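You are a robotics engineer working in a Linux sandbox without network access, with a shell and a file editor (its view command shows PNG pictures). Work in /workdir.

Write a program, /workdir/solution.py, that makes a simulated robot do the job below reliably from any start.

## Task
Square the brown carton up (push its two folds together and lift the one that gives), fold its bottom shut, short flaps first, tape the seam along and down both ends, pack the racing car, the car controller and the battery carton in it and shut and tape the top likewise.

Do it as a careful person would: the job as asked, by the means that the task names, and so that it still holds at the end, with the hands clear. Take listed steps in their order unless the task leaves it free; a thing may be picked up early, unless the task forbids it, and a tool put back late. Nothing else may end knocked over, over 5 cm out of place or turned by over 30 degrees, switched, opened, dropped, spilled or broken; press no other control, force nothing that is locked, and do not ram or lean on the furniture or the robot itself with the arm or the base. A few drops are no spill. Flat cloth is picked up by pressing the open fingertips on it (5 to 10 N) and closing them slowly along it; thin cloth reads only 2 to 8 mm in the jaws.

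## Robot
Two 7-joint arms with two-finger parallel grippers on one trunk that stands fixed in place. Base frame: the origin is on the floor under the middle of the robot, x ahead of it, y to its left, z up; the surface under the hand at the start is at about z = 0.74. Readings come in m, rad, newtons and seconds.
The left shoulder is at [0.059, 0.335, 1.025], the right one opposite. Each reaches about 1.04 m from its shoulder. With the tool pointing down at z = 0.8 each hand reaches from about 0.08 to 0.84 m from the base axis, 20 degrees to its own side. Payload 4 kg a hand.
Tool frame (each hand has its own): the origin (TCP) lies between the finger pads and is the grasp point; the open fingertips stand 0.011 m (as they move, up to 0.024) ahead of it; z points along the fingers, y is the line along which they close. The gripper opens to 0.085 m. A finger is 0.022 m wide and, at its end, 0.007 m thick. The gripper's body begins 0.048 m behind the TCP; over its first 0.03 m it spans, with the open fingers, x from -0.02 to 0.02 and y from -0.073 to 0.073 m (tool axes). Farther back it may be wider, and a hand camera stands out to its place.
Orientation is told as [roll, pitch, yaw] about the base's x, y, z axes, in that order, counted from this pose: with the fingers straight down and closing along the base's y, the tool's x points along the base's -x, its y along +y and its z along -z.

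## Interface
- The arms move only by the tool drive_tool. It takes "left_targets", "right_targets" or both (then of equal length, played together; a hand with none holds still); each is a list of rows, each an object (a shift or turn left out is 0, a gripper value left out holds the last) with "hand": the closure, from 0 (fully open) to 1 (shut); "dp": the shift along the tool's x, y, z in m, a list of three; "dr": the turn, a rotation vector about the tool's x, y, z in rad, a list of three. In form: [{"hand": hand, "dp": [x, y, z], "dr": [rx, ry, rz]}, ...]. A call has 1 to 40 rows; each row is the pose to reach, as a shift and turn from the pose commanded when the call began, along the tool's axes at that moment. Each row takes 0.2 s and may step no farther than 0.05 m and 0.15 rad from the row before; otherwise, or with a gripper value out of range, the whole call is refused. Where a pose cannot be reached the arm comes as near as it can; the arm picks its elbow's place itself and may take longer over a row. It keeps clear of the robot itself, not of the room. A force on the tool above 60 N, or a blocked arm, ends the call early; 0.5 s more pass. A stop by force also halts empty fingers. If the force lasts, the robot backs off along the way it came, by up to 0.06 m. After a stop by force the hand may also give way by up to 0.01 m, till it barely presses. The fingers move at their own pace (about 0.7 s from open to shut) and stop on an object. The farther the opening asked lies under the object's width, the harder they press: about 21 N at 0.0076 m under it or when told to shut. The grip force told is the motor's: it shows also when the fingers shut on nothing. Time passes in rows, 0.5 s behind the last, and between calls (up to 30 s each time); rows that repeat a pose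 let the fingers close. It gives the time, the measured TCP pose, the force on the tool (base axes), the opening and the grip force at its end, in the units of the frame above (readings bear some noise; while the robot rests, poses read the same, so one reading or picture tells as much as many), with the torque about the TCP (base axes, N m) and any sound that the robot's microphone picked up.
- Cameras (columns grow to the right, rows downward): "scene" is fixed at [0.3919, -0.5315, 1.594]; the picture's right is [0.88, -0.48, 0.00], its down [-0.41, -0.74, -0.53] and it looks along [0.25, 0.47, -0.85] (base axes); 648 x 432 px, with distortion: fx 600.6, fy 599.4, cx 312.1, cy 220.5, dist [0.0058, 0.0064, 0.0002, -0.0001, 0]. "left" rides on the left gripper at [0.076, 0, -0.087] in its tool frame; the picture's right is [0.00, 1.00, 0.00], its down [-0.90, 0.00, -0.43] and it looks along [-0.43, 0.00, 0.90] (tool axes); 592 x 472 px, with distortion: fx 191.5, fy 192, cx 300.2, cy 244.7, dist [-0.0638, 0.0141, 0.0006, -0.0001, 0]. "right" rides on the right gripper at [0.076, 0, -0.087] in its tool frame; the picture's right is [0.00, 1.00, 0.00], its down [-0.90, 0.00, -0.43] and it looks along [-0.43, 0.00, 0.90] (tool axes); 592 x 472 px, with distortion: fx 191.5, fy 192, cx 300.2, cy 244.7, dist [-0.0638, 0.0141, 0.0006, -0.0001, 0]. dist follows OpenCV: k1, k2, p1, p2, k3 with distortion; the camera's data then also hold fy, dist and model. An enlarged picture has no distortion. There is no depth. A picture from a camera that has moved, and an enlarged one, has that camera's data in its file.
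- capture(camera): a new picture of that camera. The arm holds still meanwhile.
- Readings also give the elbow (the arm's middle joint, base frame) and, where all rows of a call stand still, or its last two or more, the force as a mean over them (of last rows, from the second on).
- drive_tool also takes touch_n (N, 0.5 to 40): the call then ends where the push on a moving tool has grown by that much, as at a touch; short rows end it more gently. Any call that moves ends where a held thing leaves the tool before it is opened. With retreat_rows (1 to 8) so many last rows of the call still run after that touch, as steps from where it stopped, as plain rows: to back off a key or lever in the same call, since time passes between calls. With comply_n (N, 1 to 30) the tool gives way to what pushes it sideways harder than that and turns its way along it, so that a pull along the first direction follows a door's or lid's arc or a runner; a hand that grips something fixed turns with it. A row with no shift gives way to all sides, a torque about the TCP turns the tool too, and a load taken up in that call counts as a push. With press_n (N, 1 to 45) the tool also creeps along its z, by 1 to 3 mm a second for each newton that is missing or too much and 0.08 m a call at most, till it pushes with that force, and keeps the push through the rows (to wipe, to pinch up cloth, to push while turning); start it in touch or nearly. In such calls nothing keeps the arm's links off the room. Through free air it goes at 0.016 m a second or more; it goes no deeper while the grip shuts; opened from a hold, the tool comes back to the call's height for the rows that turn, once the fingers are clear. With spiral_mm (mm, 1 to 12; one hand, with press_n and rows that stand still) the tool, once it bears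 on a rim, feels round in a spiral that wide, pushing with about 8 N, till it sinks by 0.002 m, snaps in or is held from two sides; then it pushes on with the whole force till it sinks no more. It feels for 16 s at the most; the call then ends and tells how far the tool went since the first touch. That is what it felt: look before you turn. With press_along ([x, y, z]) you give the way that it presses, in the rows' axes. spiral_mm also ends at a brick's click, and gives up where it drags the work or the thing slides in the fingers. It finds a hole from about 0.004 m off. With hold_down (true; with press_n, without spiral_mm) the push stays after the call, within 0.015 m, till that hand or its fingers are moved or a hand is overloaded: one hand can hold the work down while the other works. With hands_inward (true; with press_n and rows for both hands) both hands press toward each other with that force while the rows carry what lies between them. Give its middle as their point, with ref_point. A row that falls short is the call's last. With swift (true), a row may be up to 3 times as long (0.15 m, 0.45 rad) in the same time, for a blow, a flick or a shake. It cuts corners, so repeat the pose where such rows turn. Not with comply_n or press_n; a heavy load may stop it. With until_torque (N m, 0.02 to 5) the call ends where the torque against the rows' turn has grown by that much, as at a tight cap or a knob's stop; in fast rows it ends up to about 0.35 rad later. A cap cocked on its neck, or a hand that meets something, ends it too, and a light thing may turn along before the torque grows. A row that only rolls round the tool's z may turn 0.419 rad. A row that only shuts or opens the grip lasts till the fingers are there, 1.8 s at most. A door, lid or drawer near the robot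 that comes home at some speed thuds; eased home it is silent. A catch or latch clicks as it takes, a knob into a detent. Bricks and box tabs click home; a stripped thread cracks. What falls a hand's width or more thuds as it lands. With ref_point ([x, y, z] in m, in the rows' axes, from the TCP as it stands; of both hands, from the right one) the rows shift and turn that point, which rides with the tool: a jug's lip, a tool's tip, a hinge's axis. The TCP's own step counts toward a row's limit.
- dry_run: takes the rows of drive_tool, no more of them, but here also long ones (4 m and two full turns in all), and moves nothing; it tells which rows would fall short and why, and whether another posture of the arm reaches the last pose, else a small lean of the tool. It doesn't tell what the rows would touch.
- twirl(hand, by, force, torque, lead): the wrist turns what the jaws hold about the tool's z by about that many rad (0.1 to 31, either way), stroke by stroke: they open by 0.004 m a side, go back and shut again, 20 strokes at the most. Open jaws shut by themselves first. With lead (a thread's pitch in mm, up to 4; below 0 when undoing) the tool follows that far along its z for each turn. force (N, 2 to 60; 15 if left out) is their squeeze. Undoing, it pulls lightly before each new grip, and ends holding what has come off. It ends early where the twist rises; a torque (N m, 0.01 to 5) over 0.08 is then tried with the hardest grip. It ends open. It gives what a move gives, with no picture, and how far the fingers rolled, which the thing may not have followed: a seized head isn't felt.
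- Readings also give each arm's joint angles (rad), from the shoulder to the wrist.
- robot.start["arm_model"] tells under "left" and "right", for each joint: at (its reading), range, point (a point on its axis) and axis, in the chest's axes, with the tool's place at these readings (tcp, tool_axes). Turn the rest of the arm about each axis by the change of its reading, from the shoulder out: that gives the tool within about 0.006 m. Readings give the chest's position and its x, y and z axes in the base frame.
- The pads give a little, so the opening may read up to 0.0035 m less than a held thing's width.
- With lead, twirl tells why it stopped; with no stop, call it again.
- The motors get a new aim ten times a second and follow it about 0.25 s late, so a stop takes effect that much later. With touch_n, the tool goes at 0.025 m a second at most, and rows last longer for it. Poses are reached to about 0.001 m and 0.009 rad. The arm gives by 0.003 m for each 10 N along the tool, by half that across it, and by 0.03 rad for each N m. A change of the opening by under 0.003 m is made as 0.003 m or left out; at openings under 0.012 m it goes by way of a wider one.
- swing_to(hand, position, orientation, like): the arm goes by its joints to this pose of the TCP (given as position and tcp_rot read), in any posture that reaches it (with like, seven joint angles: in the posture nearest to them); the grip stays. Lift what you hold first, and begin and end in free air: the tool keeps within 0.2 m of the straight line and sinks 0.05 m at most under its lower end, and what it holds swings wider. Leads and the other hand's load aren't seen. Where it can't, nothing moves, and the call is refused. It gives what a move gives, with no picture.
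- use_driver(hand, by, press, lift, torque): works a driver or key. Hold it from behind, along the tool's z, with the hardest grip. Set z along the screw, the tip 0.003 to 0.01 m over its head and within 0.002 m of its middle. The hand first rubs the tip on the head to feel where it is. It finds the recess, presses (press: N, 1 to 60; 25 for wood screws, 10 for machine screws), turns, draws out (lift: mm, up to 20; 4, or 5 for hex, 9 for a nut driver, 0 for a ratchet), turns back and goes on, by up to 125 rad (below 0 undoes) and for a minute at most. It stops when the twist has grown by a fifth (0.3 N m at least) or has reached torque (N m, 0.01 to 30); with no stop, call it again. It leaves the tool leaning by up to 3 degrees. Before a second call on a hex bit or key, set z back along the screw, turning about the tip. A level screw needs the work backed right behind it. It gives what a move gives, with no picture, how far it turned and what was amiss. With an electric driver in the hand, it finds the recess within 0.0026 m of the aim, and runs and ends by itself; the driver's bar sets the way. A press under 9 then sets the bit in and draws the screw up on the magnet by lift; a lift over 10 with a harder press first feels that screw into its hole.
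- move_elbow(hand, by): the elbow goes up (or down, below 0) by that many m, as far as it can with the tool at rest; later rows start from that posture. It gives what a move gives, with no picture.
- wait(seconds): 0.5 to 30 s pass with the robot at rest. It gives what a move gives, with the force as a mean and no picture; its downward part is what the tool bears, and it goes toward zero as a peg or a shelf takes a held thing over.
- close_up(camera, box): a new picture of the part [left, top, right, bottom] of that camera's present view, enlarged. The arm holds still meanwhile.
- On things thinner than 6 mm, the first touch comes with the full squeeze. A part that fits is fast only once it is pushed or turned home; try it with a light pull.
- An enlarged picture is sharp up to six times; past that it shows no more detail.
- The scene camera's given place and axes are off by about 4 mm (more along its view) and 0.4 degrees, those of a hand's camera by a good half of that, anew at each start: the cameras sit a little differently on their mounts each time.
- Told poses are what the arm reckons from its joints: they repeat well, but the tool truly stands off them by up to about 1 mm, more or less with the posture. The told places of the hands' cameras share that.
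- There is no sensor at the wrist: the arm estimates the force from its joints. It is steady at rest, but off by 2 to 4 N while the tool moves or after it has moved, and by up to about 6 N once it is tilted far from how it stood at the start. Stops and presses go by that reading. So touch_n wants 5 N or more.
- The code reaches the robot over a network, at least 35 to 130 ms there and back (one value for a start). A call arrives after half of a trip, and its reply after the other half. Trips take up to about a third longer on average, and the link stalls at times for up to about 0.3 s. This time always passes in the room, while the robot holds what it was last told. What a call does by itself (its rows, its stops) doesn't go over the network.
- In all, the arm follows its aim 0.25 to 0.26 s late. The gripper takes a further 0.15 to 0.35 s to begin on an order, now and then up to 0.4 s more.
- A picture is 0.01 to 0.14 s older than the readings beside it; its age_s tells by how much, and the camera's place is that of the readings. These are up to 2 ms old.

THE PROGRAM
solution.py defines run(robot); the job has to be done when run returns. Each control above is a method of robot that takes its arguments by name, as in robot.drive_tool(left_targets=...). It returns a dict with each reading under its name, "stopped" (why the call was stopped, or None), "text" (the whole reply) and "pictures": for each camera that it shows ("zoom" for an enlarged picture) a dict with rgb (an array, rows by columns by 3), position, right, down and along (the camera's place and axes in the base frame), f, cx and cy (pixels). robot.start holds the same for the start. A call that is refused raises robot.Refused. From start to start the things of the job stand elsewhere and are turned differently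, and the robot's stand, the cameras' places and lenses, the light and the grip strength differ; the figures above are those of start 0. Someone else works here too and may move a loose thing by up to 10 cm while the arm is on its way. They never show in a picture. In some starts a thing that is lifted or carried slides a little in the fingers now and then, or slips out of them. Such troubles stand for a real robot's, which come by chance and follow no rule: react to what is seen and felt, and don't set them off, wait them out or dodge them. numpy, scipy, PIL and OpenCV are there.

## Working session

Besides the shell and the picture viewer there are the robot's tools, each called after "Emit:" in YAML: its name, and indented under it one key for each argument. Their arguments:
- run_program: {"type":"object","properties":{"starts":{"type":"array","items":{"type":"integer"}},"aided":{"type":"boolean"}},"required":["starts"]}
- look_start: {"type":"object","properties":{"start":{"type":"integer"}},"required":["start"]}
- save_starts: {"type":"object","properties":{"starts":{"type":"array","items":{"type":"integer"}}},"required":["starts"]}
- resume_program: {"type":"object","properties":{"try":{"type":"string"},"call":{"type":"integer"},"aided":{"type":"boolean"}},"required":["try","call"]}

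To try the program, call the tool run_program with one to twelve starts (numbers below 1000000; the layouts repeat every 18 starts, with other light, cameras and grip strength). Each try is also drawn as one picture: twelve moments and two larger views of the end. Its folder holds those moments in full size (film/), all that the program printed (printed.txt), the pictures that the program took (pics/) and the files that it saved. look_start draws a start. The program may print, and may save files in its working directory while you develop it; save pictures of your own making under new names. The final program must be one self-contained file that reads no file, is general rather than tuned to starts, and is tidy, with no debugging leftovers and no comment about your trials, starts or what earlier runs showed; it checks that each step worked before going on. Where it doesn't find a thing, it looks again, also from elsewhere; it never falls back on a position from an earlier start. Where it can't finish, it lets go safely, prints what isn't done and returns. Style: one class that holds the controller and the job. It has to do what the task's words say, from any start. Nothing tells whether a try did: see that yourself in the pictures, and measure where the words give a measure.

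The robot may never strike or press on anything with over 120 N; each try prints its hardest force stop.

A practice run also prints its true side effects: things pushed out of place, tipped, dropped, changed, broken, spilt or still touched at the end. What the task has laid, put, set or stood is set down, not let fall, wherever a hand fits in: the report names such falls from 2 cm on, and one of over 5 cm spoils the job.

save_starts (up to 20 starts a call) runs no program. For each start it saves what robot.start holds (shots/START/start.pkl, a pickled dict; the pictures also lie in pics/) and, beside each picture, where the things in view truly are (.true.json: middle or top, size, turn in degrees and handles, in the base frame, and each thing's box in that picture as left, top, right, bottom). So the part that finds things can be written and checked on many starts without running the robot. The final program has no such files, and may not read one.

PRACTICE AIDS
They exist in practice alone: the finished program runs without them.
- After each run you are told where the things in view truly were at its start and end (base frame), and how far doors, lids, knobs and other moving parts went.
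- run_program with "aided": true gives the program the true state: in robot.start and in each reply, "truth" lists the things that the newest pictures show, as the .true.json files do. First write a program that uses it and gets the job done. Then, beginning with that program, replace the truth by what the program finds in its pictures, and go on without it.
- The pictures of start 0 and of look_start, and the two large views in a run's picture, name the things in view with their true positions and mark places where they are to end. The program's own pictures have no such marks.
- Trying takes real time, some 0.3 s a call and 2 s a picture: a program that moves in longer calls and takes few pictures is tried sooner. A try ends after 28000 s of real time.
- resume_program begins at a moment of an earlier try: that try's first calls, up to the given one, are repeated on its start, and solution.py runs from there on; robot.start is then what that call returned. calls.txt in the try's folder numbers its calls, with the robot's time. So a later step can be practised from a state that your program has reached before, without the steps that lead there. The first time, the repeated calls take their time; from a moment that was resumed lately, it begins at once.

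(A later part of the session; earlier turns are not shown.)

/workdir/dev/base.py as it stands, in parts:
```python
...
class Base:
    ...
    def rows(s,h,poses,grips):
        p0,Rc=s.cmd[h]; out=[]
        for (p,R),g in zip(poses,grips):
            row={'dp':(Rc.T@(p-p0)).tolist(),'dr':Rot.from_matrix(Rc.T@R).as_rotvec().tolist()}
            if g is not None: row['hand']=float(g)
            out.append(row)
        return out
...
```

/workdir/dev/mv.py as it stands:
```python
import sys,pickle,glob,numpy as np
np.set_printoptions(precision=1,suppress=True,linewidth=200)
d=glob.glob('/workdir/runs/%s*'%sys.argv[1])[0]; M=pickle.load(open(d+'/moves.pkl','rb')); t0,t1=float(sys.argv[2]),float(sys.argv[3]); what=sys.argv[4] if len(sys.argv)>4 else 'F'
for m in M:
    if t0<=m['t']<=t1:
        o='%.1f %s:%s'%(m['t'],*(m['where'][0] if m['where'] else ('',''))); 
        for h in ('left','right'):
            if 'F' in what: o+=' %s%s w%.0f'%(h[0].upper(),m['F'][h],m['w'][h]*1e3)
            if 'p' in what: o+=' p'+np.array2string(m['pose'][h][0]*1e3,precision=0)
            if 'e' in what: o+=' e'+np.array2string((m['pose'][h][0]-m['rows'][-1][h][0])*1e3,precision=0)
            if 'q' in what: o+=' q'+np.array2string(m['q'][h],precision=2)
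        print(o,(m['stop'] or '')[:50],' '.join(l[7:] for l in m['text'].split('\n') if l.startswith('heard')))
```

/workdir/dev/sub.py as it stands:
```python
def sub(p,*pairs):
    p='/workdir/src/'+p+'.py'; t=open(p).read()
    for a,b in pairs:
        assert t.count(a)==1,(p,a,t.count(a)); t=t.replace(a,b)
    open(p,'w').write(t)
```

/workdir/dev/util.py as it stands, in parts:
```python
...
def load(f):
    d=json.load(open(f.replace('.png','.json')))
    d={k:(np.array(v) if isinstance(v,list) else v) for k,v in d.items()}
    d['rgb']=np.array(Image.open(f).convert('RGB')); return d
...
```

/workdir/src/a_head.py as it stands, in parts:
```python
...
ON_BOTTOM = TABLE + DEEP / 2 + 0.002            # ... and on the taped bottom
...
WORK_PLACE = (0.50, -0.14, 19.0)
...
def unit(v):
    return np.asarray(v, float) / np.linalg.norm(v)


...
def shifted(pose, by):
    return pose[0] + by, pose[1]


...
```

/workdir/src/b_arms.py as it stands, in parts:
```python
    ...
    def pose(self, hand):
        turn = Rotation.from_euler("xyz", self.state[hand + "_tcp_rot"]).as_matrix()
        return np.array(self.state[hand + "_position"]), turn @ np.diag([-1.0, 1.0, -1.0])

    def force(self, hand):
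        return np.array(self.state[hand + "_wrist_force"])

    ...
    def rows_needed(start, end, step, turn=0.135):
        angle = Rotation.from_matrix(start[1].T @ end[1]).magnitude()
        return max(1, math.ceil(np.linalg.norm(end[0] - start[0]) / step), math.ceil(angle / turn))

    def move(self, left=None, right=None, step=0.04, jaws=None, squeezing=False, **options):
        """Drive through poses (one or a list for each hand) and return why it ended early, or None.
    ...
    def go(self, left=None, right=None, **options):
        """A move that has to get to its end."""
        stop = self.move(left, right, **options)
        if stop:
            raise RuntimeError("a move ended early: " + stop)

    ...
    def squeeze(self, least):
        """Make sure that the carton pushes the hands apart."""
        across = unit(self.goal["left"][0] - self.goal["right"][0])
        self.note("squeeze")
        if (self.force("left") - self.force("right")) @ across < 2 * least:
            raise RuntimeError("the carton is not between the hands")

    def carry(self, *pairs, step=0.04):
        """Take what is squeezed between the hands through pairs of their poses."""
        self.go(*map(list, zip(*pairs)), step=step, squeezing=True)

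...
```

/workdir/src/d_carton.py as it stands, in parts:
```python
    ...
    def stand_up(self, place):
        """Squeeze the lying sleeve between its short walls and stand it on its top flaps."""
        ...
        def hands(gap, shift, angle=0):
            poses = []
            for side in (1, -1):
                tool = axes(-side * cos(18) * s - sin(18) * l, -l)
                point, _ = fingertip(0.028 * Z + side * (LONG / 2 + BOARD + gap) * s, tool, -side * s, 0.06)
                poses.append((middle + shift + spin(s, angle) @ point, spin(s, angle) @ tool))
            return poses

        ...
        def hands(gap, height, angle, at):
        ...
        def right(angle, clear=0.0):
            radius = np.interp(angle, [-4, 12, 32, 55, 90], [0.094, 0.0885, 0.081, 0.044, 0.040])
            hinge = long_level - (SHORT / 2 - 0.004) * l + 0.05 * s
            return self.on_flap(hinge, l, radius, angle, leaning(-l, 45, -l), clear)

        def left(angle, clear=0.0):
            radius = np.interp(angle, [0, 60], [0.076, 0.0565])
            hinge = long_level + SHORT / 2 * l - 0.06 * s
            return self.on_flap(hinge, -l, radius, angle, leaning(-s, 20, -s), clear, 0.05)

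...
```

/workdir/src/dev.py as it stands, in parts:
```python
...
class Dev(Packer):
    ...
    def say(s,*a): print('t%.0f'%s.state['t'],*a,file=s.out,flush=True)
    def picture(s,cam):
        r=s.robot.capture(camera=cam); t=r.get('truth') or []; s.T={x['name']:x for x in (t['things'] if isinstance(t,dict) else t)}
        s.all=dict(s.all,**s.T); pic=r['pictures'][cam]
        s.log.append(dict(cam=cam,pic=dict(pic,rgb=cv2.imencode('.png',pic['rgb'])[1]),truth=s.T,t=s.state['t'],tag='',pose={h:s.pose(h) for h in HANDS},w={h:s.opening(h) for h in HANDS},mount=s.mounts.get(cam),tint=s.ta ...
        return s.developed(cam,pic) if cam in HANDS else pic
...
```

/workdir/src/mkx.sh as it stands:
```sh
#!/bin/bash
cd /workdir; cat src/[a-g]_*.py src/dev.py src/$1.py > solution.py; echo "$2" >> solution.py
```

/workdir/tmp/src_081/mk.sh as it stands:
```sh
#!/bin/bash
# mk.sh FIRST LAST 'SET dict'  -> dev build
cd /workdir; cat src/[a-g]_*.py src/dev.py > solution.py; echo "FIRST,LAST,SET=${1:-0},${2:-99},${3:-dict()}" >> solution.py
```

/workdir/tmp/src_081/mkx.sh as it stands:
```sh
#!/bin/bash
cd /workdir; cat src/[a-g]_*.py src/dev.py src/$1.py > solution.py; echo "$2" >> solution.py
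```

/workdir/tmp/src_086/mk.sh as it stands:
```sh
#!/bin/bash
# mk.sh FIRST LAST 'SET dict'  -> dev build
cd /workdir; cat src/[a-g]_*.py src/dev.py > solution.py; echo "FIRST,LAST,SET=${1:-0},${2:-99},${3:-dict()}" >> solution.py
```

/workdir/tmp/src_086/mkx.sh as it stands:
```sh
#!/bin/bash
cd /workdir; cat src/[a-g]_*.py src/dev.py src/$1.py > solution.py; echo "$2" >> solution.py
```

```bash
cd /workdir; python3 - <<'EOF'
import pickle,glob,numpy as np,collections
D=collections.defaultdict(list)
for f in sorted(glob.glob('runs/0[78]*/moves.pkl')):
    M=pickle.load(open(f,'rb'))
    for name in ('stand_up','turn_over'):
        v=[]
        for m in M:
            if m['where'] and m['where'][0][0]==name:
                u=m['pose']['left'][0]-m['pose']['right'][0]; u/=np.linalg.norm(u); F=(m['F']['left']-m['F']['right'])@u/2
                if F>6: v.append(F)
        if v: D[name].append((min(v),max(v),f))
for k,v in D.items():
    a=np.array([x[:2] for x in v]); print(k,len(a),np.percentile(a[:,0],[0,5,25,50]).round(1),np.percentile(a[:,1],[0,50,100]).round(1), min(v))
EOF
python3 - <<'EOF'
import sys; sys.path.insert(0,'dev')
from sub import sub
sub('b_arms',('''                    self.squeeze(9)
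''','''                    self.squeeze(16)
'''))
EOF
python3 dev/rs.py 094_start109 185 2 3 '' x7 | cut -c1-60
```

```text
stand_up 39 [15.  16.2 18.  19.1] [18.6 22.9 26.8] (np.float64(14.958518315568964), np.float64(18.623929559999215), 'runs/082_start60/moves.pkl')
turn_over 37 [15.5 18.6 20.  21.5] [20.6 24.2 28.3] (np.float64(15.486167550529473), np.float64(23.218398679487258), 'runs/075_start24/moves.pkl')
call (79, 181.3) {'racing car':(0.375,0.49,0,),'car controll
```

Emit:
resume_program:
  try: "093_start109"
  call: 79
  aided: true

```text
start 109: the program ran to its end; ended at 201 s after 10 calls; force stops 0; side effects: none; picture: runs/103_start109/film.png
truly, at the start (base frame, m): brown carton middle [0.553, -0.21, 0.742], turned -81.0 degrees; racing car middle [0.396, 0.012, 0.758], turned 32.0 degrees; brown carton inside top [0.508, -0.217, 0.828], turned -81.0 degrees; car controller middle [0.534, 0.037, 0.756], turned -92.0 degrees; battery carton middle [0.606, 0.02, 0.766], turned 26.0 degrees; brown carton back bottom flap middle [0.485, -0.392, 0.752], turned to 0.0 degrees (shut 90.0, open 0.0); brown carton right bottom flap middle [0.494, -0.426, 0.745], turned to -0.0 degrees (shut 90.0, open 0.0); brown carton front bottom flap middle [0.46, -0.224, 0.742], turned to 0.0 degrees (shut 90.0, open 0.0); brown carton left bottom flap middle [0.458, -0.189, 0.749], turned to 0.0 degrees (shut 90.0, open 0.0); brown carton back wall middle [0.578, -0.378, 0.752], turned to 178.0 degrees (shut 90.0, open 0.0); spoiler middle [0.565, 0.205, 0.771], turned -90.0 degrees; brown carton right wall middle [0.583, -0.413, 0.745], turned to 2.0 degrees (shut 90.0, open 0.0); brown carton left wall middle [0.547, -0.175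, 0.749], turned to 2.0 degrees (shut 90.0, open 0.0); lamp bar middle [0.52, 0.278, 0.76], turned -90.0 degrees; brown carton back top flap middle [0.671, -0.364, 0.752], turned to 0.0 degrees (shut 90.0, open 0.0); brown carton right top flap middle [0.672, -0.399, 0.745], turned to -0.0 degrees (shut 90.0, open 0.0)
truly, at the end (base frame, m): brown carton middle [0.41, -0.138, 0.876], turned -98.0 degrees; racing car middle [0.377, 0.491, 0.758], turned 0.0 degrees; brown carton inside top [0.496, -0.151, 0.921], turned -98.0 degrees; car controller middle [0.376, 0.4, 0.756], turned 180.0 degrees; battery carton middle [0.374, 0.31, 0.766], turned 0.0 degrees; brown carton front bottom flap middle [0.411, -0.138, 0.97], turned to 0.1 degrees (shut 90.0, open 0.0); brown carton right bottom flap middle [0.48, -0.263, 0.966], turned to 0.0 degrees (shut 90.0, open 0.0); brown carton back bottom flap middle [0.584, -0.146, 0.97], turned to 0.0 degrees (shut 90.0, open 0.0); brown carton left bottom flap middle [0.515, -0.022, 0.966], turned to -0.0 degrees (shut 90.0, open 0.0); brown carton right wall middle [0.48, -0.263, 0.876], turned to 95.6 degrees (shut 90.0, open 0.0); spoiler middle [0.565, 0.205, 0.771], turned -90.0 degrees; brown carton back wall middle [0.584, -0.146, 0.876], turned to 84.4 degrees (shut 90.0, open 0.0); lamp bar middle [0.52, 0.278, 0.76], turned -90.0 degrees; aerial tube middle [0.6, 0.335, 0.818], turned -90.0 degrees; bumper middle [0.52, 0.342, 0.762], turned -90.0 degrees; brown carton left wall middle [0.515, -0.022, 0.876], turned to 95.6 degrees (shut 90.0, open 0.0)
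truly, parts that move: brown carton back bottom flap turns from 90 (shut) to 0 (open) degrees: 0 at the start, 0 to 0 on the way, 0 at the end; brown carton right bottom flap turns from 90 (shut) to 0 (open) degrees: -0 at the start, -0 to -0 on the way, 0 at the end; brown carton front bottom flap turns from 90 (shut) to 0 (open) degrees: 0 at the start, 0 to 0.1 on the way, 0.1 at the end; brown carton left bottom flap turns from 90 (shut) to 0 (open) degrees: 0 at the start, 0 to 0 on the way, -0 at the end; brown carton back wall turns from 90 (shut) to 0 (open) degrees: 178 at the start, 74.4 to 178 on the way, 84.4 at the end; brown carton right wall turns from 90 (shut) to 0 (open) degrees: 2 at the start, 2 to 105.6 on the way, 95.6 at the end; brown carton left wall turns from 90 (shut) to 0 (open) degrees: 2 at the start, 2 to 105.6 on the way, 95.6 at the end; brown carton back top flap turns from 90 (shut) to 0 (open) degrees: 0 at the start, 0 to 0.1 on the way, 0.1 at the end
E the carton is not between the hands
t201
```

```bash
cd /workdir; cat runs/103*/dev.txt | cut -c1-170
```

```text
t176    squeeze L [-1.7 23.7 -3.5] R [ -0.9 -23.7  -0.5] w 59.2 59.2 
t182   STOP [('stand_up', 988)] stopped in row 19 (right hand): the held thin
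t183    squeeze L [-0.8 13.  -2.3] R [ -0.4 -13.1   0.2] w 53.2 59.5 
t200 see #0 standing 0.498 -0.143 82 True err [ 0.4 -0.6  0.5] sc 1.34 [ 6.  6. 12. 12.] 0.3 wall 96 z 0.876 
t201 see #1 standing 0.497 -0.144 83 True err [ 0.1 -1.6  1.4] sc 1.30 [ 7.  7. 12. 12.] -0.0 wall 96 z 0.876 
```

```bash
cd /workdir; python3 - <<'EOF'
import sys; sys.path.insert(0,'dev')
from sub import sub
sub('b_arms',('''        The robot also reports a held thing gone when it has only slid, or when open fingers leave what they
        pressed on. So a loss is judged by the opening, or by the force if both hands are squeezing it.
''','''        The robot also reports a held thing gone when open fingers leave what they pressed on,
        so a loss is judged by the opening, unless the hands are squeezing something between them.
'''),('''                if "held thing" not in stop:
''','''                if squeezing or "held thing" not in stop:
'''),('''len(rows) - 1)
                if squeezing:
                    self.go(**rows[done])
                    self.squeeze(16)
''','''len(rows) - 1)
'''),('''    def carry(self, *pairs, step=0.04):
        """Take what is squeezed between the hands through pairs of their poses."""
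        self.go(*map(list, zip(*pairs)), step=step, squeezing=True)
''','''    def carry(self, *pairs, step=0.04, stiff=False):
        """Take what is squeezed between the hands through pairs of their poses.

        A stiff thing that has slid is squeezed anew. An open sleeve would be bent out of square by that.
        """
        while stop := self.move(*map(list, zip(*pairs)), step=step, squeezing=True):
            if not stiff or "held thing" not in stop:
                raise RuntimeError("a move ended early: " + stop)
            pairs = pairs[np.argmin([self.rows_needed(self.goal["left"], left, 0.001, 0.01) for left, _ in pairs]):]
            self.go(*pairs[0], step=step)
            self.squeeze(9)
'''))
EOF
grep -n "def turn_over" -A32 src/d_carton.py
```

```text
112:    def turn_over(self, place, height, turned):
113-        """Squeeze the carton between its long walls and turn its taped bottom down by what is left of half a turn."""
114-        def hands(gap, height, angle, at):
115-            middle, _, l = self.frame(at, height)
116-            poses = []
117-            for side in (1, -1):
118-                camera = spin(l, -angle) @ -Z
119-                slant = 24 * cos(angle)
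120-                tool = axes(-side * cos(slant) * l + sin(slant) * camera, camera)
121-                point = middle + side * (SHORT / 2 + BOARD / 2 + gap) * l
122-                rolled = FINGER[0] * (abs(sin(slant)) * side * l + (cos(slant) - 1) * np.sign(slant) * camera)
123-                poses.append((point + rolled - tip_length(0.06) * tool[:, 2], tool))
124-            return poses
125-
126-        place, high = np.array(place), TABLE + 0.205
127-        self.raise_elbow("left")    # or the wrist comes straight in line with the forearm
128-        self.reach(*hands(0.08, height + 0.12, turned, place), jaws={"left": 0.06, "right": 0.06})
129-        self.lower(*hands(0.03, height, turned, place))
130-        self.go(*hands(-0.012, height, turned, place), step=0.007)
131-        self.squeeze(9)
132-        self.carry(hands(-0.012, high, turned, place), step=0.02)
133-        self.carry(*map(partial(hands, -0.012, high), np.linspace(turned, 180, 31), np.linspace(place, WORK_PLACE, 31)))
134-        self.squeeze(5)
135-        self.carry(hands(-0.012, ON_BOTTOM + 0.02, 180, WORK_PLACE), step=0.025)
136-        self.carry(hands(-0.012, ON_BOTTOM - 0.001, 180, WORK_PLACE), step=0.006)
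137-        self.go(*hands(0.03, ON_BOTTOM, 180, WORK_PLACE), step=0.007)
138-        self.go(*hands(0.10, ON_BOTTOM + 0.2, 180, WORK_PLACE))
139-        self.places["carton"] = WORK_PLACE
140-
141-    # ------------------------------------------------------------------ folding
142-
143-    @staticmethod
144-    def on_flap(hinge, inward, radius, angle, tool, clear=0.0, opening=0.0):
```

```bash
cd /workdir; python3 - <<'EOF'
import sys; sys.path.insert(0,'dev')
from sub import sub
sub('d_carton',('''        self.carry(*map(partial(hands, -0.012, high), np.linspace(turned, 180, 31), np.linspace(place, WORK_PLACE, 31)))
        self.squeeze(5)
        self.carry(hands(-0.012, ON_BOTTOM + 0.02, 180, WORK_PLACE), step=0.025)
''','''        turning = zip(np.linspace(turned, 180, 31), np.linspace(place, WORK_PLACE, 31))
        self.carry(*[hands(-0.012, high, angle, at) for angle, at in turning], stiff=True)
        self.squeeze(5)
        self.carry(*[hands(-0.012, z, 180, WORK_PLACE) for z in np.linspace(high, ON_BOTTOM + 0.02, 7)], stiff=True)
'''))
EOF
cat > src/x8.py <<'EOF'

_move=Dev.move; _once=[1]
def _move2(s,left=None,right=None,**o):
    if o.get('squeezing') and len(left)>25 and _once[0]:
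        _once[0]=0; left,right=list(left),list(right); k=round(DROP*30)
        for j in range(k,k+4):
            u=unit(left[j][0]-right[j][0]); left[j]=shifted(left[j],GAP*u); right[j]=shifted(right[j],-GAP*u)
    return _move(s,left,right,**o)
Dev.move=_move2
EOF
python3 dev/rs.py 087_start97 423 5 6 '' x8 'DROP,GAP=0.22,0.013' | cut -c1-60
```

```text
call (192, 421.2) {'racing car':(0.375,0.49,0,),'car control
```

Emit:
resume_program:
  try: "087_start97"
  call: 192
  aided: true

```text
start 97: the program ran to its end; ended at 486 s after 26 calls; force stops 0; side effects: none; picture: runs/104_start97/film.png
truly, at the start (base frame, m): racing car middle [0.557, 0.139, 0.758], turned 8.0 degrees; brown carton inside top [0.525, -0.042, 0.828], turned -139.0 degrees; car controller middle [0.733, 0.003, 0.756], turned 105.0 degrees; battery carton middle [0.844, 0.135, 0.766], turned 151.0 degrees; brown carton back wall middle [0.426, -0.187, 0.752], turned to 178.0 degrees (shut 90.0, open 0.0); brown carton right wall middle [0.399, -0.21, 0.745], turned to 2.0 degrees (shut 90.0, open 0.0); brown carton back bottom flap middle [0.364, -0.116, 0.752], turned to 0.0 degrees (shut 90.0, open 0.0); brown carton back top flap middle [0.487, -0.258, 0.752], turned to 0.0 degrees (shut 90.0, open 0.0); brown carton right bottom flap middle [0.34, -0.142, 0.745], turned to -0.0 degrees (shut 90.0, open 0.0); brown carton right top flap middle [0.458, -0.278, 0.745], turned to -0.0 degrees (shut 90.0, open 0.0); brown carton front bottom flap middle [0.493, -0.005, 0.742], turned to 0.0 degrees (shut 90.0, open 0.0); brown carton left wall middle [0.581, -0.052, 0.749], turned to 2.0 degrees (shut 90.0, open 0.0); brown carton left bottom flap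 middle [0.522, 0.015, 0.749], turned to 0.0 degrees (shut 90.0, open 0.0); brown carton front top flap middle [0.616, -0.146, 0.742], turned to 0.0 degrees (shut 90.0, open 0.0); brown carton left top flap middle [0.64, -0.12, 0.749], turned to 0.0 degrees (shut 90.0, open 0.0); spoiler middle [0.665, 0.255, 0.771], turned -90.0 degrees
truly, at the end (base frame, m): brown carton middle [0.475, -0.057, 0.792], turned 19.0 degrees; racing car middle [0.379, 0.488, 0.758], turned 0.0 degrees; car controller middle [0.373, 0.401, 0.756], turned 0.0 degrees; battery carton middle [0.374, 0.31, 0.766], turned 0.0 degrees; brown carton back top flap middle [0.531, -0.22, 0.886], turned to 1.4 degrees (shut 90.0, open 0.0); brown carton front top flap middle [0.475, -0.056, 0.886], turned to -0.9 degrees (shut 90.0, open 0.0); spoiler middle [0.665, 0.255, 0.771], turned -90.0 degrees; lamp bar middle [0.62, 0.328, 0.76], turned -90.0 degrees; brown carton left top flap middle [0.388, -0.178, 0.882], turned to 0.0 degrees (shut 90.0, open 0.0); bumper middle [0.62, 0.392, 0.762], turned -90.0 degrees; aerial tube middle [0.7, 0.385, 0.818], turned -90.0 degrees; brown carton back wall middle [0.531, -0.221, 0.792], turned to 90.0 degrees (shut 90.0, open 0.0); bumper middle [0.62, 0.442, 0.762], turned -90.0 degrees; red tape gun middle [0.685, -0.569, 0.769], turned 9.0 degrees; brown carton right top flap middle [0.619, -0.1, 0.882], turned to 0.1 degrees (shut 90.0, open 0.0); brown carton left wall middle [0.388, -0.178, 0.792], turned to 90.0 degrees (shut 90.0, open 0.0)
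truly, parts that move: brown carton back wall turns from 90 (shut) to 0 (open) degrees: 178 at the start, 90 to 178 on the way, 90 at the end; brown carton right wall turns from 90 (shut) to 0 (open) degrees: 2 at the start, 2 to 90 on the way, 90 at the end; brown carton back bottom flap turns from 90 (shut) to 0 (open) degrees: 0 at the start, 0 to 90.3 on the way, 90.1 at the end; brown carton back top flap turns from 90 (shut) to 0 (open) degrees: 0 at the start, 0 to 1.5 on the way, 1.4 at the end; brown carton right bottom flap turns from 90 (shut) to 0 (open) degrees: -0 at the start, -0 to 90 on the way, 89.9 at the end; brown carton right top flap turns from 90 (shut) to 0 (open) degrees: -0 at the start, -0 to 0.1 on the way, 0.1 at the end; brown carton front bottom flap turns from 90 (shut) to 0 (open) degrees: 0 at the start, 0 to 90.3 on the way, 90.2 at the end; brown carton left wall turns from 90 (shut) to 0 (open) degrees: 2 at the start, 2 to 90 on the way, 90 at the end
The carton is packed and taped.
t486
```

```bash
cd /workdir; cat runs/104*/dev.txt | cut -c1-170;  python3 dev/mv.py 104 445 475 Fp
```

```text
t421 STEP turn
t428 see #0 bottom up 0.497 -0.142 20 True err [-1.7  0.6  0.2] sc 1.49 [11. 12. 12. 12.] 1.0 wall 90 z 0.876 
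t429 see #1 bottom up 0.498 -0.142 19 True err [-0.6  1.4 -0. ] sc 1.49 [12. 12. 12. 12.] 1.0 wall 90 z 0.876 
t447    squeeze L [-12.2  28.2   7.2] R [ 10.3 -25.7  -2.5] w 56.4 62.4 
t452   STOP [('turn_over', 1037)] stopped in row 11 (right hand): the held thin
t454    squeeze L [-6.5 21.5 -0.8] R [  5.8 -21.1  -3.6] w 61.2 61.5 
t459    squeeze L [-9.  20.7 -1.3] R [  9.2 -21.1  -2.6] w 62.1 62.1 
t464   STOP [('turn_over', 1041)] stopped in row 5 (right hand): the held thing
t478 see #2 open 0.503 -0.137 19 True err [-0.4  2.2  0. ] sc 1.49 [12. 12. 12. 12.] 0.8 wall 90 z 0.792 
t480 see #3 open 0.502 -0.136 19 True err [-1.   2.4  0.1] sc 1.49 [12. 12. 12. 12.] 0.7 wall 90 z 0.792 
447.4 turn_over:1033 L[-12.2  28.2   7.2] w56 p[463. -39. 883.] R[ 10.3 -25.7  -2.5] w62 p[ 536. -247.  884.]  
449.3 turn_over:1035 L[-9. 19. -4.] w62 p[465. -40. 949.] R[  7.8 -19.5  -3.5] w61 p[ 536. -246.  952.]  
452.1 turn_over:1037 L[-1.6  1.1 -1. ] w70 p[460. -40. 946.] R[ 0.4 -0.7 -4.4] w59 p[ 531. -244.  947.] stopped in row 11 (right hand): the held thing lef 
453.7 turn_over:1037 L[-6.5 21.5 -0.8] w61 p[463. -41. 947.] R[  5.8 -21.1  -3.6] w62 p[ 531. -248.  947.]  
458.9 turn_over:1037 L[-9.  20.7 -1.3] w62 p[466. -39. 951.] R[  9.2 -21.1  -2.6] w62 p[ 539. -245.  952.]  
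460.9 turn_over:1039 L[-10.   19.5   0. ] w62 p[467. -38. 817.] R[  7.8 -20.3  -3.3] w62 p[ 539. -245.  821.]  
462.3 turn_over:1040 L[-10.4  18.5   5.9] w62 p[466. -39. 800.] R[  7.1 -20.7  -2.7] w62 p[ 538. -246.  801.]  
463.7 turn_over:1041 L[ 0.6 -2.   0.4] w70 p[461. -26. 800.] R[-1.4  2.3 -4. ] w59 p[ 539. -254.  802.] stopped in row 5 (right hand): the held thing left 
464.9 turn_over:1041 L[-0.4 -3.6 -0.5] w60 p[455. -10. 801.] R[-2.   0.7 -4.2] w59 p[ 545. -270.  801.]  
467.5 turn_over:1042 L[-0.1 -1.7 -2.2] w60 p[ 432.   56. 1000.] R[-0.7  1.2 -2.4] w59 p[ 568. -336. 1001.]  
471.6 retire:423 L[-0.5 -1.9 -1.8] w60 p[ 461.  240. 1060.] R[ 0.   0.4 -1. ] w59 p[ 459. -480. 1080.]  
```

```bash
cd /workdir; cat > src/x9.py <<'EOF'

_drive=Dev.drive; _skip=[4]
def _show(s,k):
    s.picture('scene'); T=s.T; A=lambda n:np.array(T['brown carton '+n]['centre']) if 'brown carton '+n in T else None
    out='k%d wall %s'%(k,[round(T[n]['now'],1) for n in T if 'wall' in n])
    for n in ('left wall','right wall','back wall'):
        if A(n) is not None: out+=' %s %s'%(n[0],(A(n)*1e3).round())
    t=T.get('brown carton back wall') or T.get('brown carton right wall')
    if t: out+=' axis %s'%(np.array(t['axis'])*100).round(1)
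    s.say(out,'L',s.force('left'),'R',s.force('right'),(s.pose('left')[0]*1e3).round(),(s.pose('right')[0]*1e3).round())
def _drive2(s,rows,jaws,options):
    if _skip[0]:
        _skip[0]-=1; s.aim=rows[-1]; return None
    if len(rows)==19:
        _show(s,0)
        for k in range(0,19,4):
            stop=_drive(s,rows[k:k+4],jaws,options); _show(s,k+4)
            if stop: return stop
        return None
    return _drive(s,rows,jaws,options)
Dev.drive=_drive2
def _do2(s):
    try: s.stand_up((0.4755145,-0.1183536,90.02309))
    except RuntimeError as e: print('E',e)
Dev.do_job=_do2
EOF
python3 dev/rs.py 094_start109 185 2 3 '' x9 | cut -c1-60
```

```text
call (79, 181.3) {'racing car':(0.375,0.49,0,),'car controll
```

Emit:
resume_program:
  try: "093_start109"
  call: 79
  aided: true

```text
start 109: the program ran to its end; ended at 183 s after 9 calls; force stops 0; side effects: parcel right is still touched; parcel left is still touched; picture: runs/105_start109/film.png
truly, at the start (base frame, m): brown carton middle [0.553, -0.21, 0.742], turned -81.0 degrees; racing car middle [0.396, 0.012, 0.758], turned 32.0 degrees; brown carton inside top [0.508, -0.217, 0.828], turned -81.0 degrees; car controller middle [0.534, 0.037, 0.756], turned -92.0 degrees; battery carton middle [0.606, 0.02, 0.766], turned 26.0 degrees; brown carton back bottom flap middle [0.485, -0.392, 0.752], turned to 0.0 degrees (shut 90.0, open 0.0); brown carton right bottom flap middle [0.494, -0.426, 0.745], turned to -0.0 degrees (shut 90.0, open 0.0); brown carton front bottom flap middle [0.46, -0.224, 0.742], turned to 0.0 degrees (shut 90.0, open 0.0); brown carton left bottom flap middle [0.458, -0.189, 0.749], turned to 0.0 degrees (shut 90.0, open 0.0);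 brown carton back wall middle [0.578, -0.378, 0.752], turned to 178.0 degrees (shut 90.0, open 0.0); spoiler middle [0.565, 0.205, 0.771], turned -90.0 degrees; brown carton right wall middle [0.583, -0.413, 0.745], turned to 2.0 degrees (shut 90.0, open 0.0); brown carton left wall middle [0.547, -0.175, 0.749], turned to 2.0 degrees (shut 90.0, open 0.0); lamp bar middle [0.52, 0.278, 0.76], turned -90.0 degrees; brown carton back top flap middle [0.671, -0.364, 0.752], turned to 0.0 degrees (shut 90.0, open 0.0); brown carton right top flap middle [0.672, -0.399, 0.745], turned to -0.0 degrees (shut 90.0, open 0.0)
truly, at the end (base frame, m): brown carton middle [0.425, -0.149, 0.855], turned -97.0 degrees; racing car middle [0.377, 0.491, 0.758], turned 0.0 degrees; car controller middle [0.376, 0.4, 0.756], turned 180.0 degrees; brown carton left wall middle [0.506, -0.017, 0.922], turned to 107.5 degrees (shut 90.0, open 0.0); brown carton right wall middle [0.475, -0.257, 0.9], turned to 107.5 degrees (shut 90.0, open 0.0); brown carton left top flap middle [0.564, -0.018, 0.854], turned to 0.0 degrees (shut 90.0, open 0.0); brown carton left bottom flap middle [0.447, -0.015, 0.99], turned to 0.0 degrees (shut 90.0, open 0.0); brown carton right top flap middle [0.534, -0.259, 0.832], turned to -0.0 degrees (shut 90.0, open 0.0); brown carton right bottom flap middle [0.416, -0.256, 0.968], turned to 0.0 degrees (shut 90.0, open 0.0); brown carton back wall middle [0.555, -0.125, 0.967], turned to 72.5 degrees (shut 90.0, open 0.0); brown carton back top flap middle [0.617, -0.126, 0.896], turned to 0.0 degrees (shut 90.0, open 0.0); brown carton back bottom flap middle [0.494, -0.123, 1.038], turned to 0.0 degrees (shut 90.0, open 0.0); brown carton front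 top flap middle [0.487, -0.151, 0.784], turned to 0.2 degrees (shut 90.0, open 0.0); brown carton front bottom flap middle [0.364, -0.148, 0.926], turned to 0.1 degrees (shut 90.0, open 0.0); carton leaflet middle [0.848, -0.203, 0.873], turned -82.0 degrees; truck body middle [0.693, 0.285, 0.784], turned -90.0 degrees
truly, parts that move: brown carton back bottom flap turns from 90 (shut) to 0 (open) degrees: 0 at the start, 0 to 0 on the way, 0 at the end; brown carton right bottom flap turns from 90 (shut) to 0 (open) degrees: -0 at the start, -0 to -0 on the way, 0 at the end; brown carton front bottom flap turns from 90 (shut) to 0 (open) degrees: 0 at the start, 0 to 0.1 on the way, 0.1 at the end; brown carton left bottom flap turns from 90 (shut) to 0 (open) degrees: 0 at the start, 0 to 0 on the way, 0 at the end; brown carton back wall turns from 90 (shut) to 0 (open) degrees: 178 at the start, 70.3 to 178 on the way, 72.5 at the end; brown carton right wall turns from 90 (shut) to 0 (open) degrees: 2 at the start, 2 to 109.7 on the way, 107.5 at the end; brown carton left wall turns from 90 (shut) to 0 (open) degrees: 2 at the start, 2 to 109.7 on the way, 107.5 at the end; brown carton back top flap turns from 90 (shut) to 0 (open) degrees: 0 at the start, 0 to 0 on the way, 0 at the end
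E a move ended early: stopped in row 1 (left hand): the held thing left the tool; the commanded pose is now the measured one
t183
```

```bash
cd /workdir; cat runs/105*/dev.txt | cut -c1-260; grep -n "def stand_up" -A24 src/d_carton.py
```

```text
t176    squeeze L [-1.7 23.7 -3.5] R [ -0.9 -23.7  -0.5] w 59.2 59.2 
t176 k0 wall [90.8, 90.7, 89.3] l [480.   3. 917.] r [ 477. -241.  917.] b [ 479. -118. 1004.] axis [-100.    1.    0.] L [-1.7 23.7 -3.5] R [ -0.9 -23.7  -0.5] [486.  25. 944.] [ 482. -263.  945.]
t178 k4 wall [91.1, 91.1, 88.9] l [484.  -1. 917.] r [ 482. -245.  920.] b [ 505. -121. 1002.] axis [-97.   1.  26.] L [-0.4 23.2 -2.6] R [ -0.7 -23.1   0.4] [496.  21. 942.] [ 493. -266.  944.]
t180 k8 wall [92.1, 92.1, 87.9] l [489.  -7. 917.] r [ 488. -251.  921.] b [ 538. -125.  990.] axis [-82.   1.  57.] L [-0.4 22.5 -2.1] R [ -1.1 -22.6   2.6] [510.  15. 937.] [ 506. -271.  938.]
t182 k12 wall [109.7, 109.7, 70.3] l [496. -18. 921.] r [ 483. -261.  912.] b [ 555. -116.  968.] axis [-62.   0.  79.] L [-1.7  7.9 -2.7] R [ 0.  -5.7  1.3] [518.   4. 930.] [ 516. -266.  932.]
t183   STOP [('stand_up', 993)] stopped in row 1 (left hand): the held thing 
t183 k16 wall [107.5, 107.5, 72.5] l [505. -17. 922.] r [ 475. -258.  901.] b [ 556. -125.  966.] axis [-64.   1.  77.] L [-1.6  7.2 -1.8] R [-0.2 -6.1  0.6] [519.   5. 928.] [ 516. -268.  930.]
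72:    def stand_up(self, place):
73-        """Squeeze the lying sleeve between its short walls and stand it on its top flaps."""
74-        middle, s, l = self.frame(place, TABLE + (SHORT + BOARD) / 2)
75-        there = np.array([WORK_PLACE[0], WORK_PLACE[1], ON_FLAPS]) - middle
76-
77-        def hands(gap, shift, angle=0):
78-            poses = []
79-            for side in (1, -1):
80-                tool = axes(-side * cos(18) * s - sin(18) * l, -l)
81-                point, _ = fingertip(0.028 * Z + side * (LONG / 2 + BOARD + gap) * s, tool, -side * s, 0.06)
82-                poses.append((middle + shift + spin(s, angle) @ point, spin(s, angle) @ tool))
83-            return poses
84-
85-        self.reach(*hands(0.06, 0.16 * Z), jaws={"left": 0.06, "right": 0.06})
86-        self.lower(*hands(0.035, 0 * Z))
87-        self.go(*hands(-0.012, 0 * Z), step=0.007)
88-        self.squeeze(9)
89-        self.carry(hands(-0.012, 0.09 * Z), step=0.02)
90-        self.carry(*[hands(-0.012, 0.09 * Z + share * (there - 0.048 * Z), 90 * share) for share in np.linspace(0, 1, 19)])
91-        self.carry(hands(-0.012, there + 0.001 * Z, 90), step=0.008)
92-        self.go(*hands(0.03, there, 90), step=0.007)
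93-        self.go(*hands(0.09, there + 0.17 * Z, 90))
94-
95-    def drag_by_flap(self, place, height):
96-        """Pinch the upright long flap on the left and take the open carton to the work place."""
```

```bash
cd /workdir; ls; ls src dev; wc -l src/*.py; cat src/d_carton.py
```

```text
__pycache__
dev
pics
runs
shots
solution.py
src
src_054
start0
tmp
dev:
all_see.py
base.py
col.py
e1.py
e10.py
e11.py
e12.py
e13.py
e2.py
e3.py
e4.py
e5.py
e6.py
e7.py
e8.py
e9.py
foldlog.py
gd.py
gp.py
gt.py
gt2.py
kin.py
ko.py
last.sh
lay.py
logs.py
mk.sh
mont.py
mv.py
near.py
off.py
per.py
pk.py
pk2.py
pk3.py
post2.py
posture.py
riv.py
rs.py
scan.py
slips.py
steps.py
sub.py
t1.py
t2.py
t3.py
tack.py
tack2.py
tchk.py
tw.py
util.py
vf.py
walls.py

src:
a_head.py
b_arms.py
c_look.py
c_sight.py
d_carton.py
dev.py
e_tape.py
f_goods.py
fake.py
final.py
g_job.py
mk.sh
mkx.sh
set8.txt
x1.py
x2.py
x3.env
x3.py
x4.py
x5.py
x6.py
x7.py
x8.py
x9.py
   185 src/a_head.py
   265 src/b_arms.py
   330 src/c_look.py
   123 src/c_sight.py
   215 src/d_carton.py
    70 src/dev.py
   204 src/e_tape.py
   101 src/f_goods.py
    46 src/fake.py
    11 src/final.py
   158 src/g_job.py
    28 src/x1.py
    51 src/x2.py
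    33 src/x3.py
    15 src/x4.py
    17 src/x5.py
     5 src/x6.py
    13 src/x7.py
     9 src/x8.py
    25 src/x9.py
  1904 total

    # ------------------------------------------------------------------ setting the carton up

    @staticmethod
    def frame(place, height):
        """The middle of a carton at a place (x, y, heading), and its s and l axes."""
        return np.array([place[0], place[1], height]), heading(place[2]), heading(place[2] + 90)

    @staticmethod
    def near(place, other, distance, angle, period=180.0):
        return math.dist(place[:2], other[:2]) < distance and abs(wrap(place[2] - other[2], period)) < angle

    def slide_flat(self, place):
        """Press two fingertips on the flat carton and slide it toward the place where it is opened."""
        turn = float(np.clip(wrap(FLAT_PLACE[2] - place[2]), -105, 105))
        start, end = np.array([*place[:2], TABLE + 2 * BOARD]), np.array([*FLAT_PLACE[:2], TABLE + 2 * BOARD])

        def touch(hand, share, height):
            side = 1 if hand == "left" else -1
            point = start + min(1, 2 * share) * (end - start) + height * Z
            point = point + side * 0.112 * heading(90 + turn * (np.clip(1.5 * share - 0.5, 0, 1) - 0.5))
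            return fingertip(point, tools[hand], -Z)

        tools = {"left": axes(-Z, Y), "right": axes(-Z, X)}
        for hand in HANDS:
            spot = touch(hand, 0, 0)[0] - tip_length(0) * Z
            tools[hand] = self.within_reach(hand, lambda tool: fingertip(spot + 0.05 * Z, tool, -Z),
                                            tools[hand][:, 0], 12 * (hand == "left"))[1]
        self.reach(*[touch(hand, 0, 0.05) for hand in HANDS], jaws={"left": 0, "right": 0})
        self.go(*[touch(hand, 0, -0.004) for hand in HANDS], step=0.012)
        self.go(*[[touch(hand, share, -0.004) for share in np.linspace(0, 1, 25)] for hand in HANDS], step=0.02)
        self.go(*[touch(hand, 1, 0.03) for hand in HANDS], step=0.012)
        self.go(*[touch(hand, 1, 0.15) for hand in HANDS])

    def square_up(self, place):
        """Push the two folds together, lift the one that gives, and bend the sleeve past square."""
        middle, s, l = self.frame(place, TABLE)
        crease = middle - (LONG - SHORT) / 2 * s + BOARD * Z

        def backstop(angle, squeeze, rise=0.0):
            lean = np.interp(angle, [20, 70], [0, 30])
            height = 0.001 + 0.022 * sin(lean)
            along = (LONG + SHORT) / 2 - squeeze + BOARD * sin(angle) - (height - 0.001) * cos(angle) / sin(angle)
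            tool = leaning(s, lean, s)
            return middle + along * s + (height + rise) * Z + tool @ [FINGER[0], 0, -tip_length(0.06)], tool

        def lifter(angle, squeeze, press=-0.005, rise=0.0):
            lean = np.interp(angle, [30, 60, 90, 150], [12, 15, 15, 8])
            tool = leaning(-s, lean, -l)
            fold = crease + SHORT * (sin(angle) * Z - cos(angle) * s)
            edge = fold - BOARD * (sin(angle) * s + cos(angle) * Z)
            drop = edge[2] - max(fold[2] + BOARD - JAWS * sin(lean) - press, TABLE + 0.003)
            point = edge - drop * Z + (drop * min(sin(lean) / cos(lean), cos(angle) / sin(angle)) + squeeze) * s
            return point + JAWS / 2 * (cos(lean) * s + sin(lean) * Z) - tip_length(JAWS) * tool[:, 2] + rise * Z, tool

        self.reach(backstop(2, -0.014, 0.08), lifter(2, -0.014, 0, 0.08), jaws={"left": 0.06, "right": JAWS})
        self.go(backstop(2, -0.014, 0.025), lifter(2, -0.014, 0, 0.025))
        self.lower(backstop(2, -0.014), lifter(2, -0.014, 0), 0.01)
        self.go(backstop(2, 0.027), lifter(2, 0.027), step=0.008)
        self.squeeze(20)
        angles = np.arange(4.5, 92, 2.5)
        squeezes = np.interp(angles, [7, 20, 40, 70, 90], [0.027, 0.008, 0.003, 0.001, 0])
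        self.go(list(map(backstop, angles, squeezes)), list(map(lifter, angles, squeezes)))
        self.go(right=lifter(90, 0, 0.004))
        self.go(left=[shifted(self.goal["left"], 0.04 * s + 0.02 * Z), shifted(self.goal["left"], 0.12 * s + 0.2 * Z)],
                jaws={"left": JAWS})
        self.go(right=[lifter(angle, 0, 0.003) for angle in np.arange(92.5, 133, 2.5)])
        self.wait(9)    # the creases take their set
        self.go(right=shifted(self.goal["right"], 0.096 * Z - 0.024 * s), step=0.005)
        self.go(right=shifted(self.goal["right"], 0.06 * Z - 0.1 * s))

    def stand_up(self, place):
        """Squeeze the lying sleeve between its short walls and stand it on its top flaps."""
        middle, s, l = self.frame(place, TABLE + (SHORT + BOARD) / 2)
        there = np.array([WORK_PLACE[0], WORK_PLACE[1], ON_FLAPS]) - middle

        def hands(gap, shift, angle=0):
            poses = []
            for side in (1, -1):
                tool = axes(-side * cos(18) * s - sin(18) * l, -l)
                point, _ = fingertip(0.028 * Z + side * (LONG / 2 + BOARD + gap) * s, tool, -side * s, 0.06)
                poses.append((middle + shift + spin(s, angle) @ point, spin(s, angle) @ tool))
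            return poses

        self.reach(*hands(0.06, 0.16 * Z), jaws={"left": 0.06, "right": 0.06})
        self.lower(*hands(0.035, 0 * Z))
        self.go(*hands(-0.012, 0 * Z), step=0.007)
        self.squeeze(9)
        self.carry(hands(-0.012, 0.09 * Z), step=0.02)
        self.carry(*[hands(-0.012, 0.09 * Z + share * (there - 0.048 * Z), 90 * share) for share in np.linspace(0, 1, 19)])
        self.carry(hands(-0.012, there + 0.001 * Z, 90), step=0.008)
        self.go(*hands(0.03, there, 90), step=0.007)
        self.go(*hands(0.09, there + 0.17 * Z, 90))

    def drag_by_flap(self, place, height):
        """Pinch the upright long flap on the left and take the open carton to the work place."""
        turn = wrap(WORK_PLACE[2] - place[2] + 20, 180) - 20
        start = np.array([place[0], place[1], WORK_PLACE[2] - turn])

        def pinch(share, rise=0.0):
            middle, s, l = self.frame(start + share * (WORK_PLACE - start), height)
            return middle + (SHORT + BOARD) / 2 * l + (DEEP / 2 + FLAP - 0.012 + rise) * Z, axes(-Z, s)

        self.reach(pinch(0, 0.06), self.aside("right"), jaws={"left": 0.05})
        self.lower(pinch(0))
        self.grip("left", 0)
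        self.note("pinch")
        self.go([pinch(share) for share in np.linspace(0, 1, 2 + int(abs(turn) / 4))], step=0.015)
        self.grip("left", 0.04)
        self.lift("left", 0.06)

    def turn_over(self, place, height, turned):
        """Squeeze the carton between its long walls and turn its taped bottom down by what is left of half a turn."""
        def hands(gap, height, angle, at):
            middle, _, l = self.frame(at, height)
            poses = []
            for side in (1, -1):
                camera = spin(l, -angle) @ -Z
                slant = 24 * cos(angle)
                tool = axes(-side * cos(slant) * l + sin(slant) * camera, camera)
                point = middle + side * (SHORT / 2 + BOARD / 2 + gap) * l
                rolled = FINGER[0] * (abs(sin(slant)) * side * l + (cos(slant) - 1) * np.sign(slant) * camera)
                poses.append((point + rolled - tip_length(0.06) * tool[:, 2], tool))
            return poses

        place, high = np.array(place), TABLE + 0.205
        self.raise_elbow("left")    # or the wrist comes straight in line with the forearm
        self.reach(*hands(0.08, height + 0.12, turned, place), jaws={"left": 0.06, "right": 0.06})
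        self.lower(*hands(0.03, height, turned, place))
        self.go(*hands(-0.012, height, turned, place), step=0.007)
        self.squeeze(9)
        self.carry(hands(-0.012, high, turned, place), step=0.02)
        turning = zip(np.linspace(turned, 180, 31), np.linspace(place, WORK_PLACE, 31))
        self.carry(*[hands(-0.012, high, angle, at) for angle, at in turning], stiff=True)
        self.squeeze(5)
        self.carry(*[hands(-0.012, z, 180, WORK_PLACE) for z in np.linspace(high, ON_BOTTOM + 0.02, 7)], stiff=True)
        self.carry(hands(-0.012, ON_BOTTOM - 0.001, 180, WORK_PLACE), step=0.006)
        self.go(*hands(0.03, ON_BOTTOM, 180, WORK_PLACE), step=0.007)
        self.go(*hands(0.10, ON_BOTTOM + 0.2, 180, WORK_PLACE))
        self.places["carton"] = WORK_PLACE

    # ------------------------------------------------------------------ folding

    @staticmethod
    def on_flap(hinge, inward, radius, angle, tool, clear=0.0, opening=0.0):
        """The pose of a fingertip on the outside of a flap that is folded in by an angle.

        Open fingers straddle the flap, and the outer one pushes it.
        """
        push = cos(angle) * inward - sin(angle) * Z
        point = hinge + radius * (sin(angle) * inward + cos(angle) * Z) - (BOARD / 2 + clear) * push
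        return fingertip(point, tool, push, opening, -np.sign(inward @ tool[:, 1]) if opening else 0)

    def presses(self, hand):
        self.note("presses")
        if self.force(hand)[2] < 6:
            raise RuntimeError(f"the {hand} hand does not bear on the flaps")

    def hold_flaps(self, place, height):
        """Press the long flaps down with the left hand, a finger on each."""
        middle, s, _ = self.frame(place, height + (DEEP + BOARD) / 2)
        pose = fingertip(middle - 0.06 * s - 0.013 * Z, leaning(-s, 20, -s), -Z, 0.05)
        if np.linalg.norm(self.goal["left"][0] - pose[0]) > 0.035:
            self.lift("left", max(pose[0][2] + 0.1 - self.goal["left"][0][2], 0))
            self.reach(shifted(pose, 0.1 * Z), jaws={"left": 0.07})
            self.go(shifted(pose, 0.02 * Z), step=0.01)
        self.lift("left", pose[0][2] - self.goal["left"][0][2], step=0.004)
        self.presses("left")

    def fold_flaps(self, place, height):
        """Fold the short flaps, then the long ones. The left hand ends holding them down.

        The open left hand holds both short flaps level till the first long flap lies on them.
        A fingertip that bears on that flap's edge and slides on toward its crease presses
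        the carton down instead of away.
        """
        middle, s, l = self.frame(place, height)
        short_level, long_level = middle + (DEEP / 2 - BOARD) * Z, middle + DEEP / 2 * Z

        def far(angle, clear=0.0):
            tool = leaning(l, np.interp(angle, [0, 60], [11, 6]), -l)
            return self.on_flap(short_level + LONG / 2 * s + 0.024 * l, -s, 0.071, angle, tool, clear, JAWS)

        def near(angle, clear=0.0):
            angle = np.interp(angle, [-4, 25, 55, 75], [-4, 25, 73, 93])
            radius = np.interp(angle, [30, 90], [0.069, 0.042])
            tool = leaning(-s, np.interp(angle, [0, 90], [20, 28]), heading(place[2] - 130))
            return self.on_flap(short_level - LONG / 2 * s + 0.005 * l, s, radius, angle, tool, clear)

        def right(angle, clear=0.0):
            radius = np.interp(angle, [-4, 12, 32, 55, 90], [0.094, 0.0885, 0.081, 0.044, 0.040])
            hinge = long_level - (SHORT / 2 - 0.004) * l + 0.05 * s
            return self.on_flap(hinge, l, radius, angle, leaning(-l, 45, -l), clear)

        def left(angle, clear=0.0):
            radius = np.interp(angle, [0, 60], [0.076, 0.0565])
            hinge = long_level + SHORT / 2 * l - 0.06 * s
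            return self.on_flap(hinge, -l, radius, angle, leaning(-s, 20, -s), clear, 0.05)

        angles = np.linspace(-4, 90, 21)
        self.reach(shifted(far(0, 0.025), 0.04 * Z), shifted(near(0, 0.025), 0.06 * Z), jaws={"left": JAWS, "right": 0})
        self.lower(far(0, 0.02), near(0, 0.02))
        self.go([far(angle) for angle in angles], [near(angle) for angle in angles])
        self.go(far(90, -0.003))
        self.go(right=[shifted(self.goal["right"], 0.04 * Z - 0.015 * s), shifted(self.goal["right"], 0.13 * Z - 0.03 * s)])
        self.go(right=[shifted(right(0, 0.05), 0.05 * Z - 0.08 * s), right(-4, 0.025)])
        self.go(right=[right(angle) for angle in angles] + [right(90, -0.005), right(90, -0.009)])
        self.note("r90")
        self.lift("left", 0.13)
        self.presses("right")
        self.reach(shifted(left(0, 0.028), 0.04 * Z), jaws={"left": 0.05})
        self.go(left(0, 0.025), step=0.025)
        self.go([left(angle) for angle in angles])
        self.hold_flaps(place, height)
        self.go(right=[shifted(self.goal["right"], 0.02 * Z), shifted(self.goal["right"], 0.1 * Z - 0.08 * l)])
```

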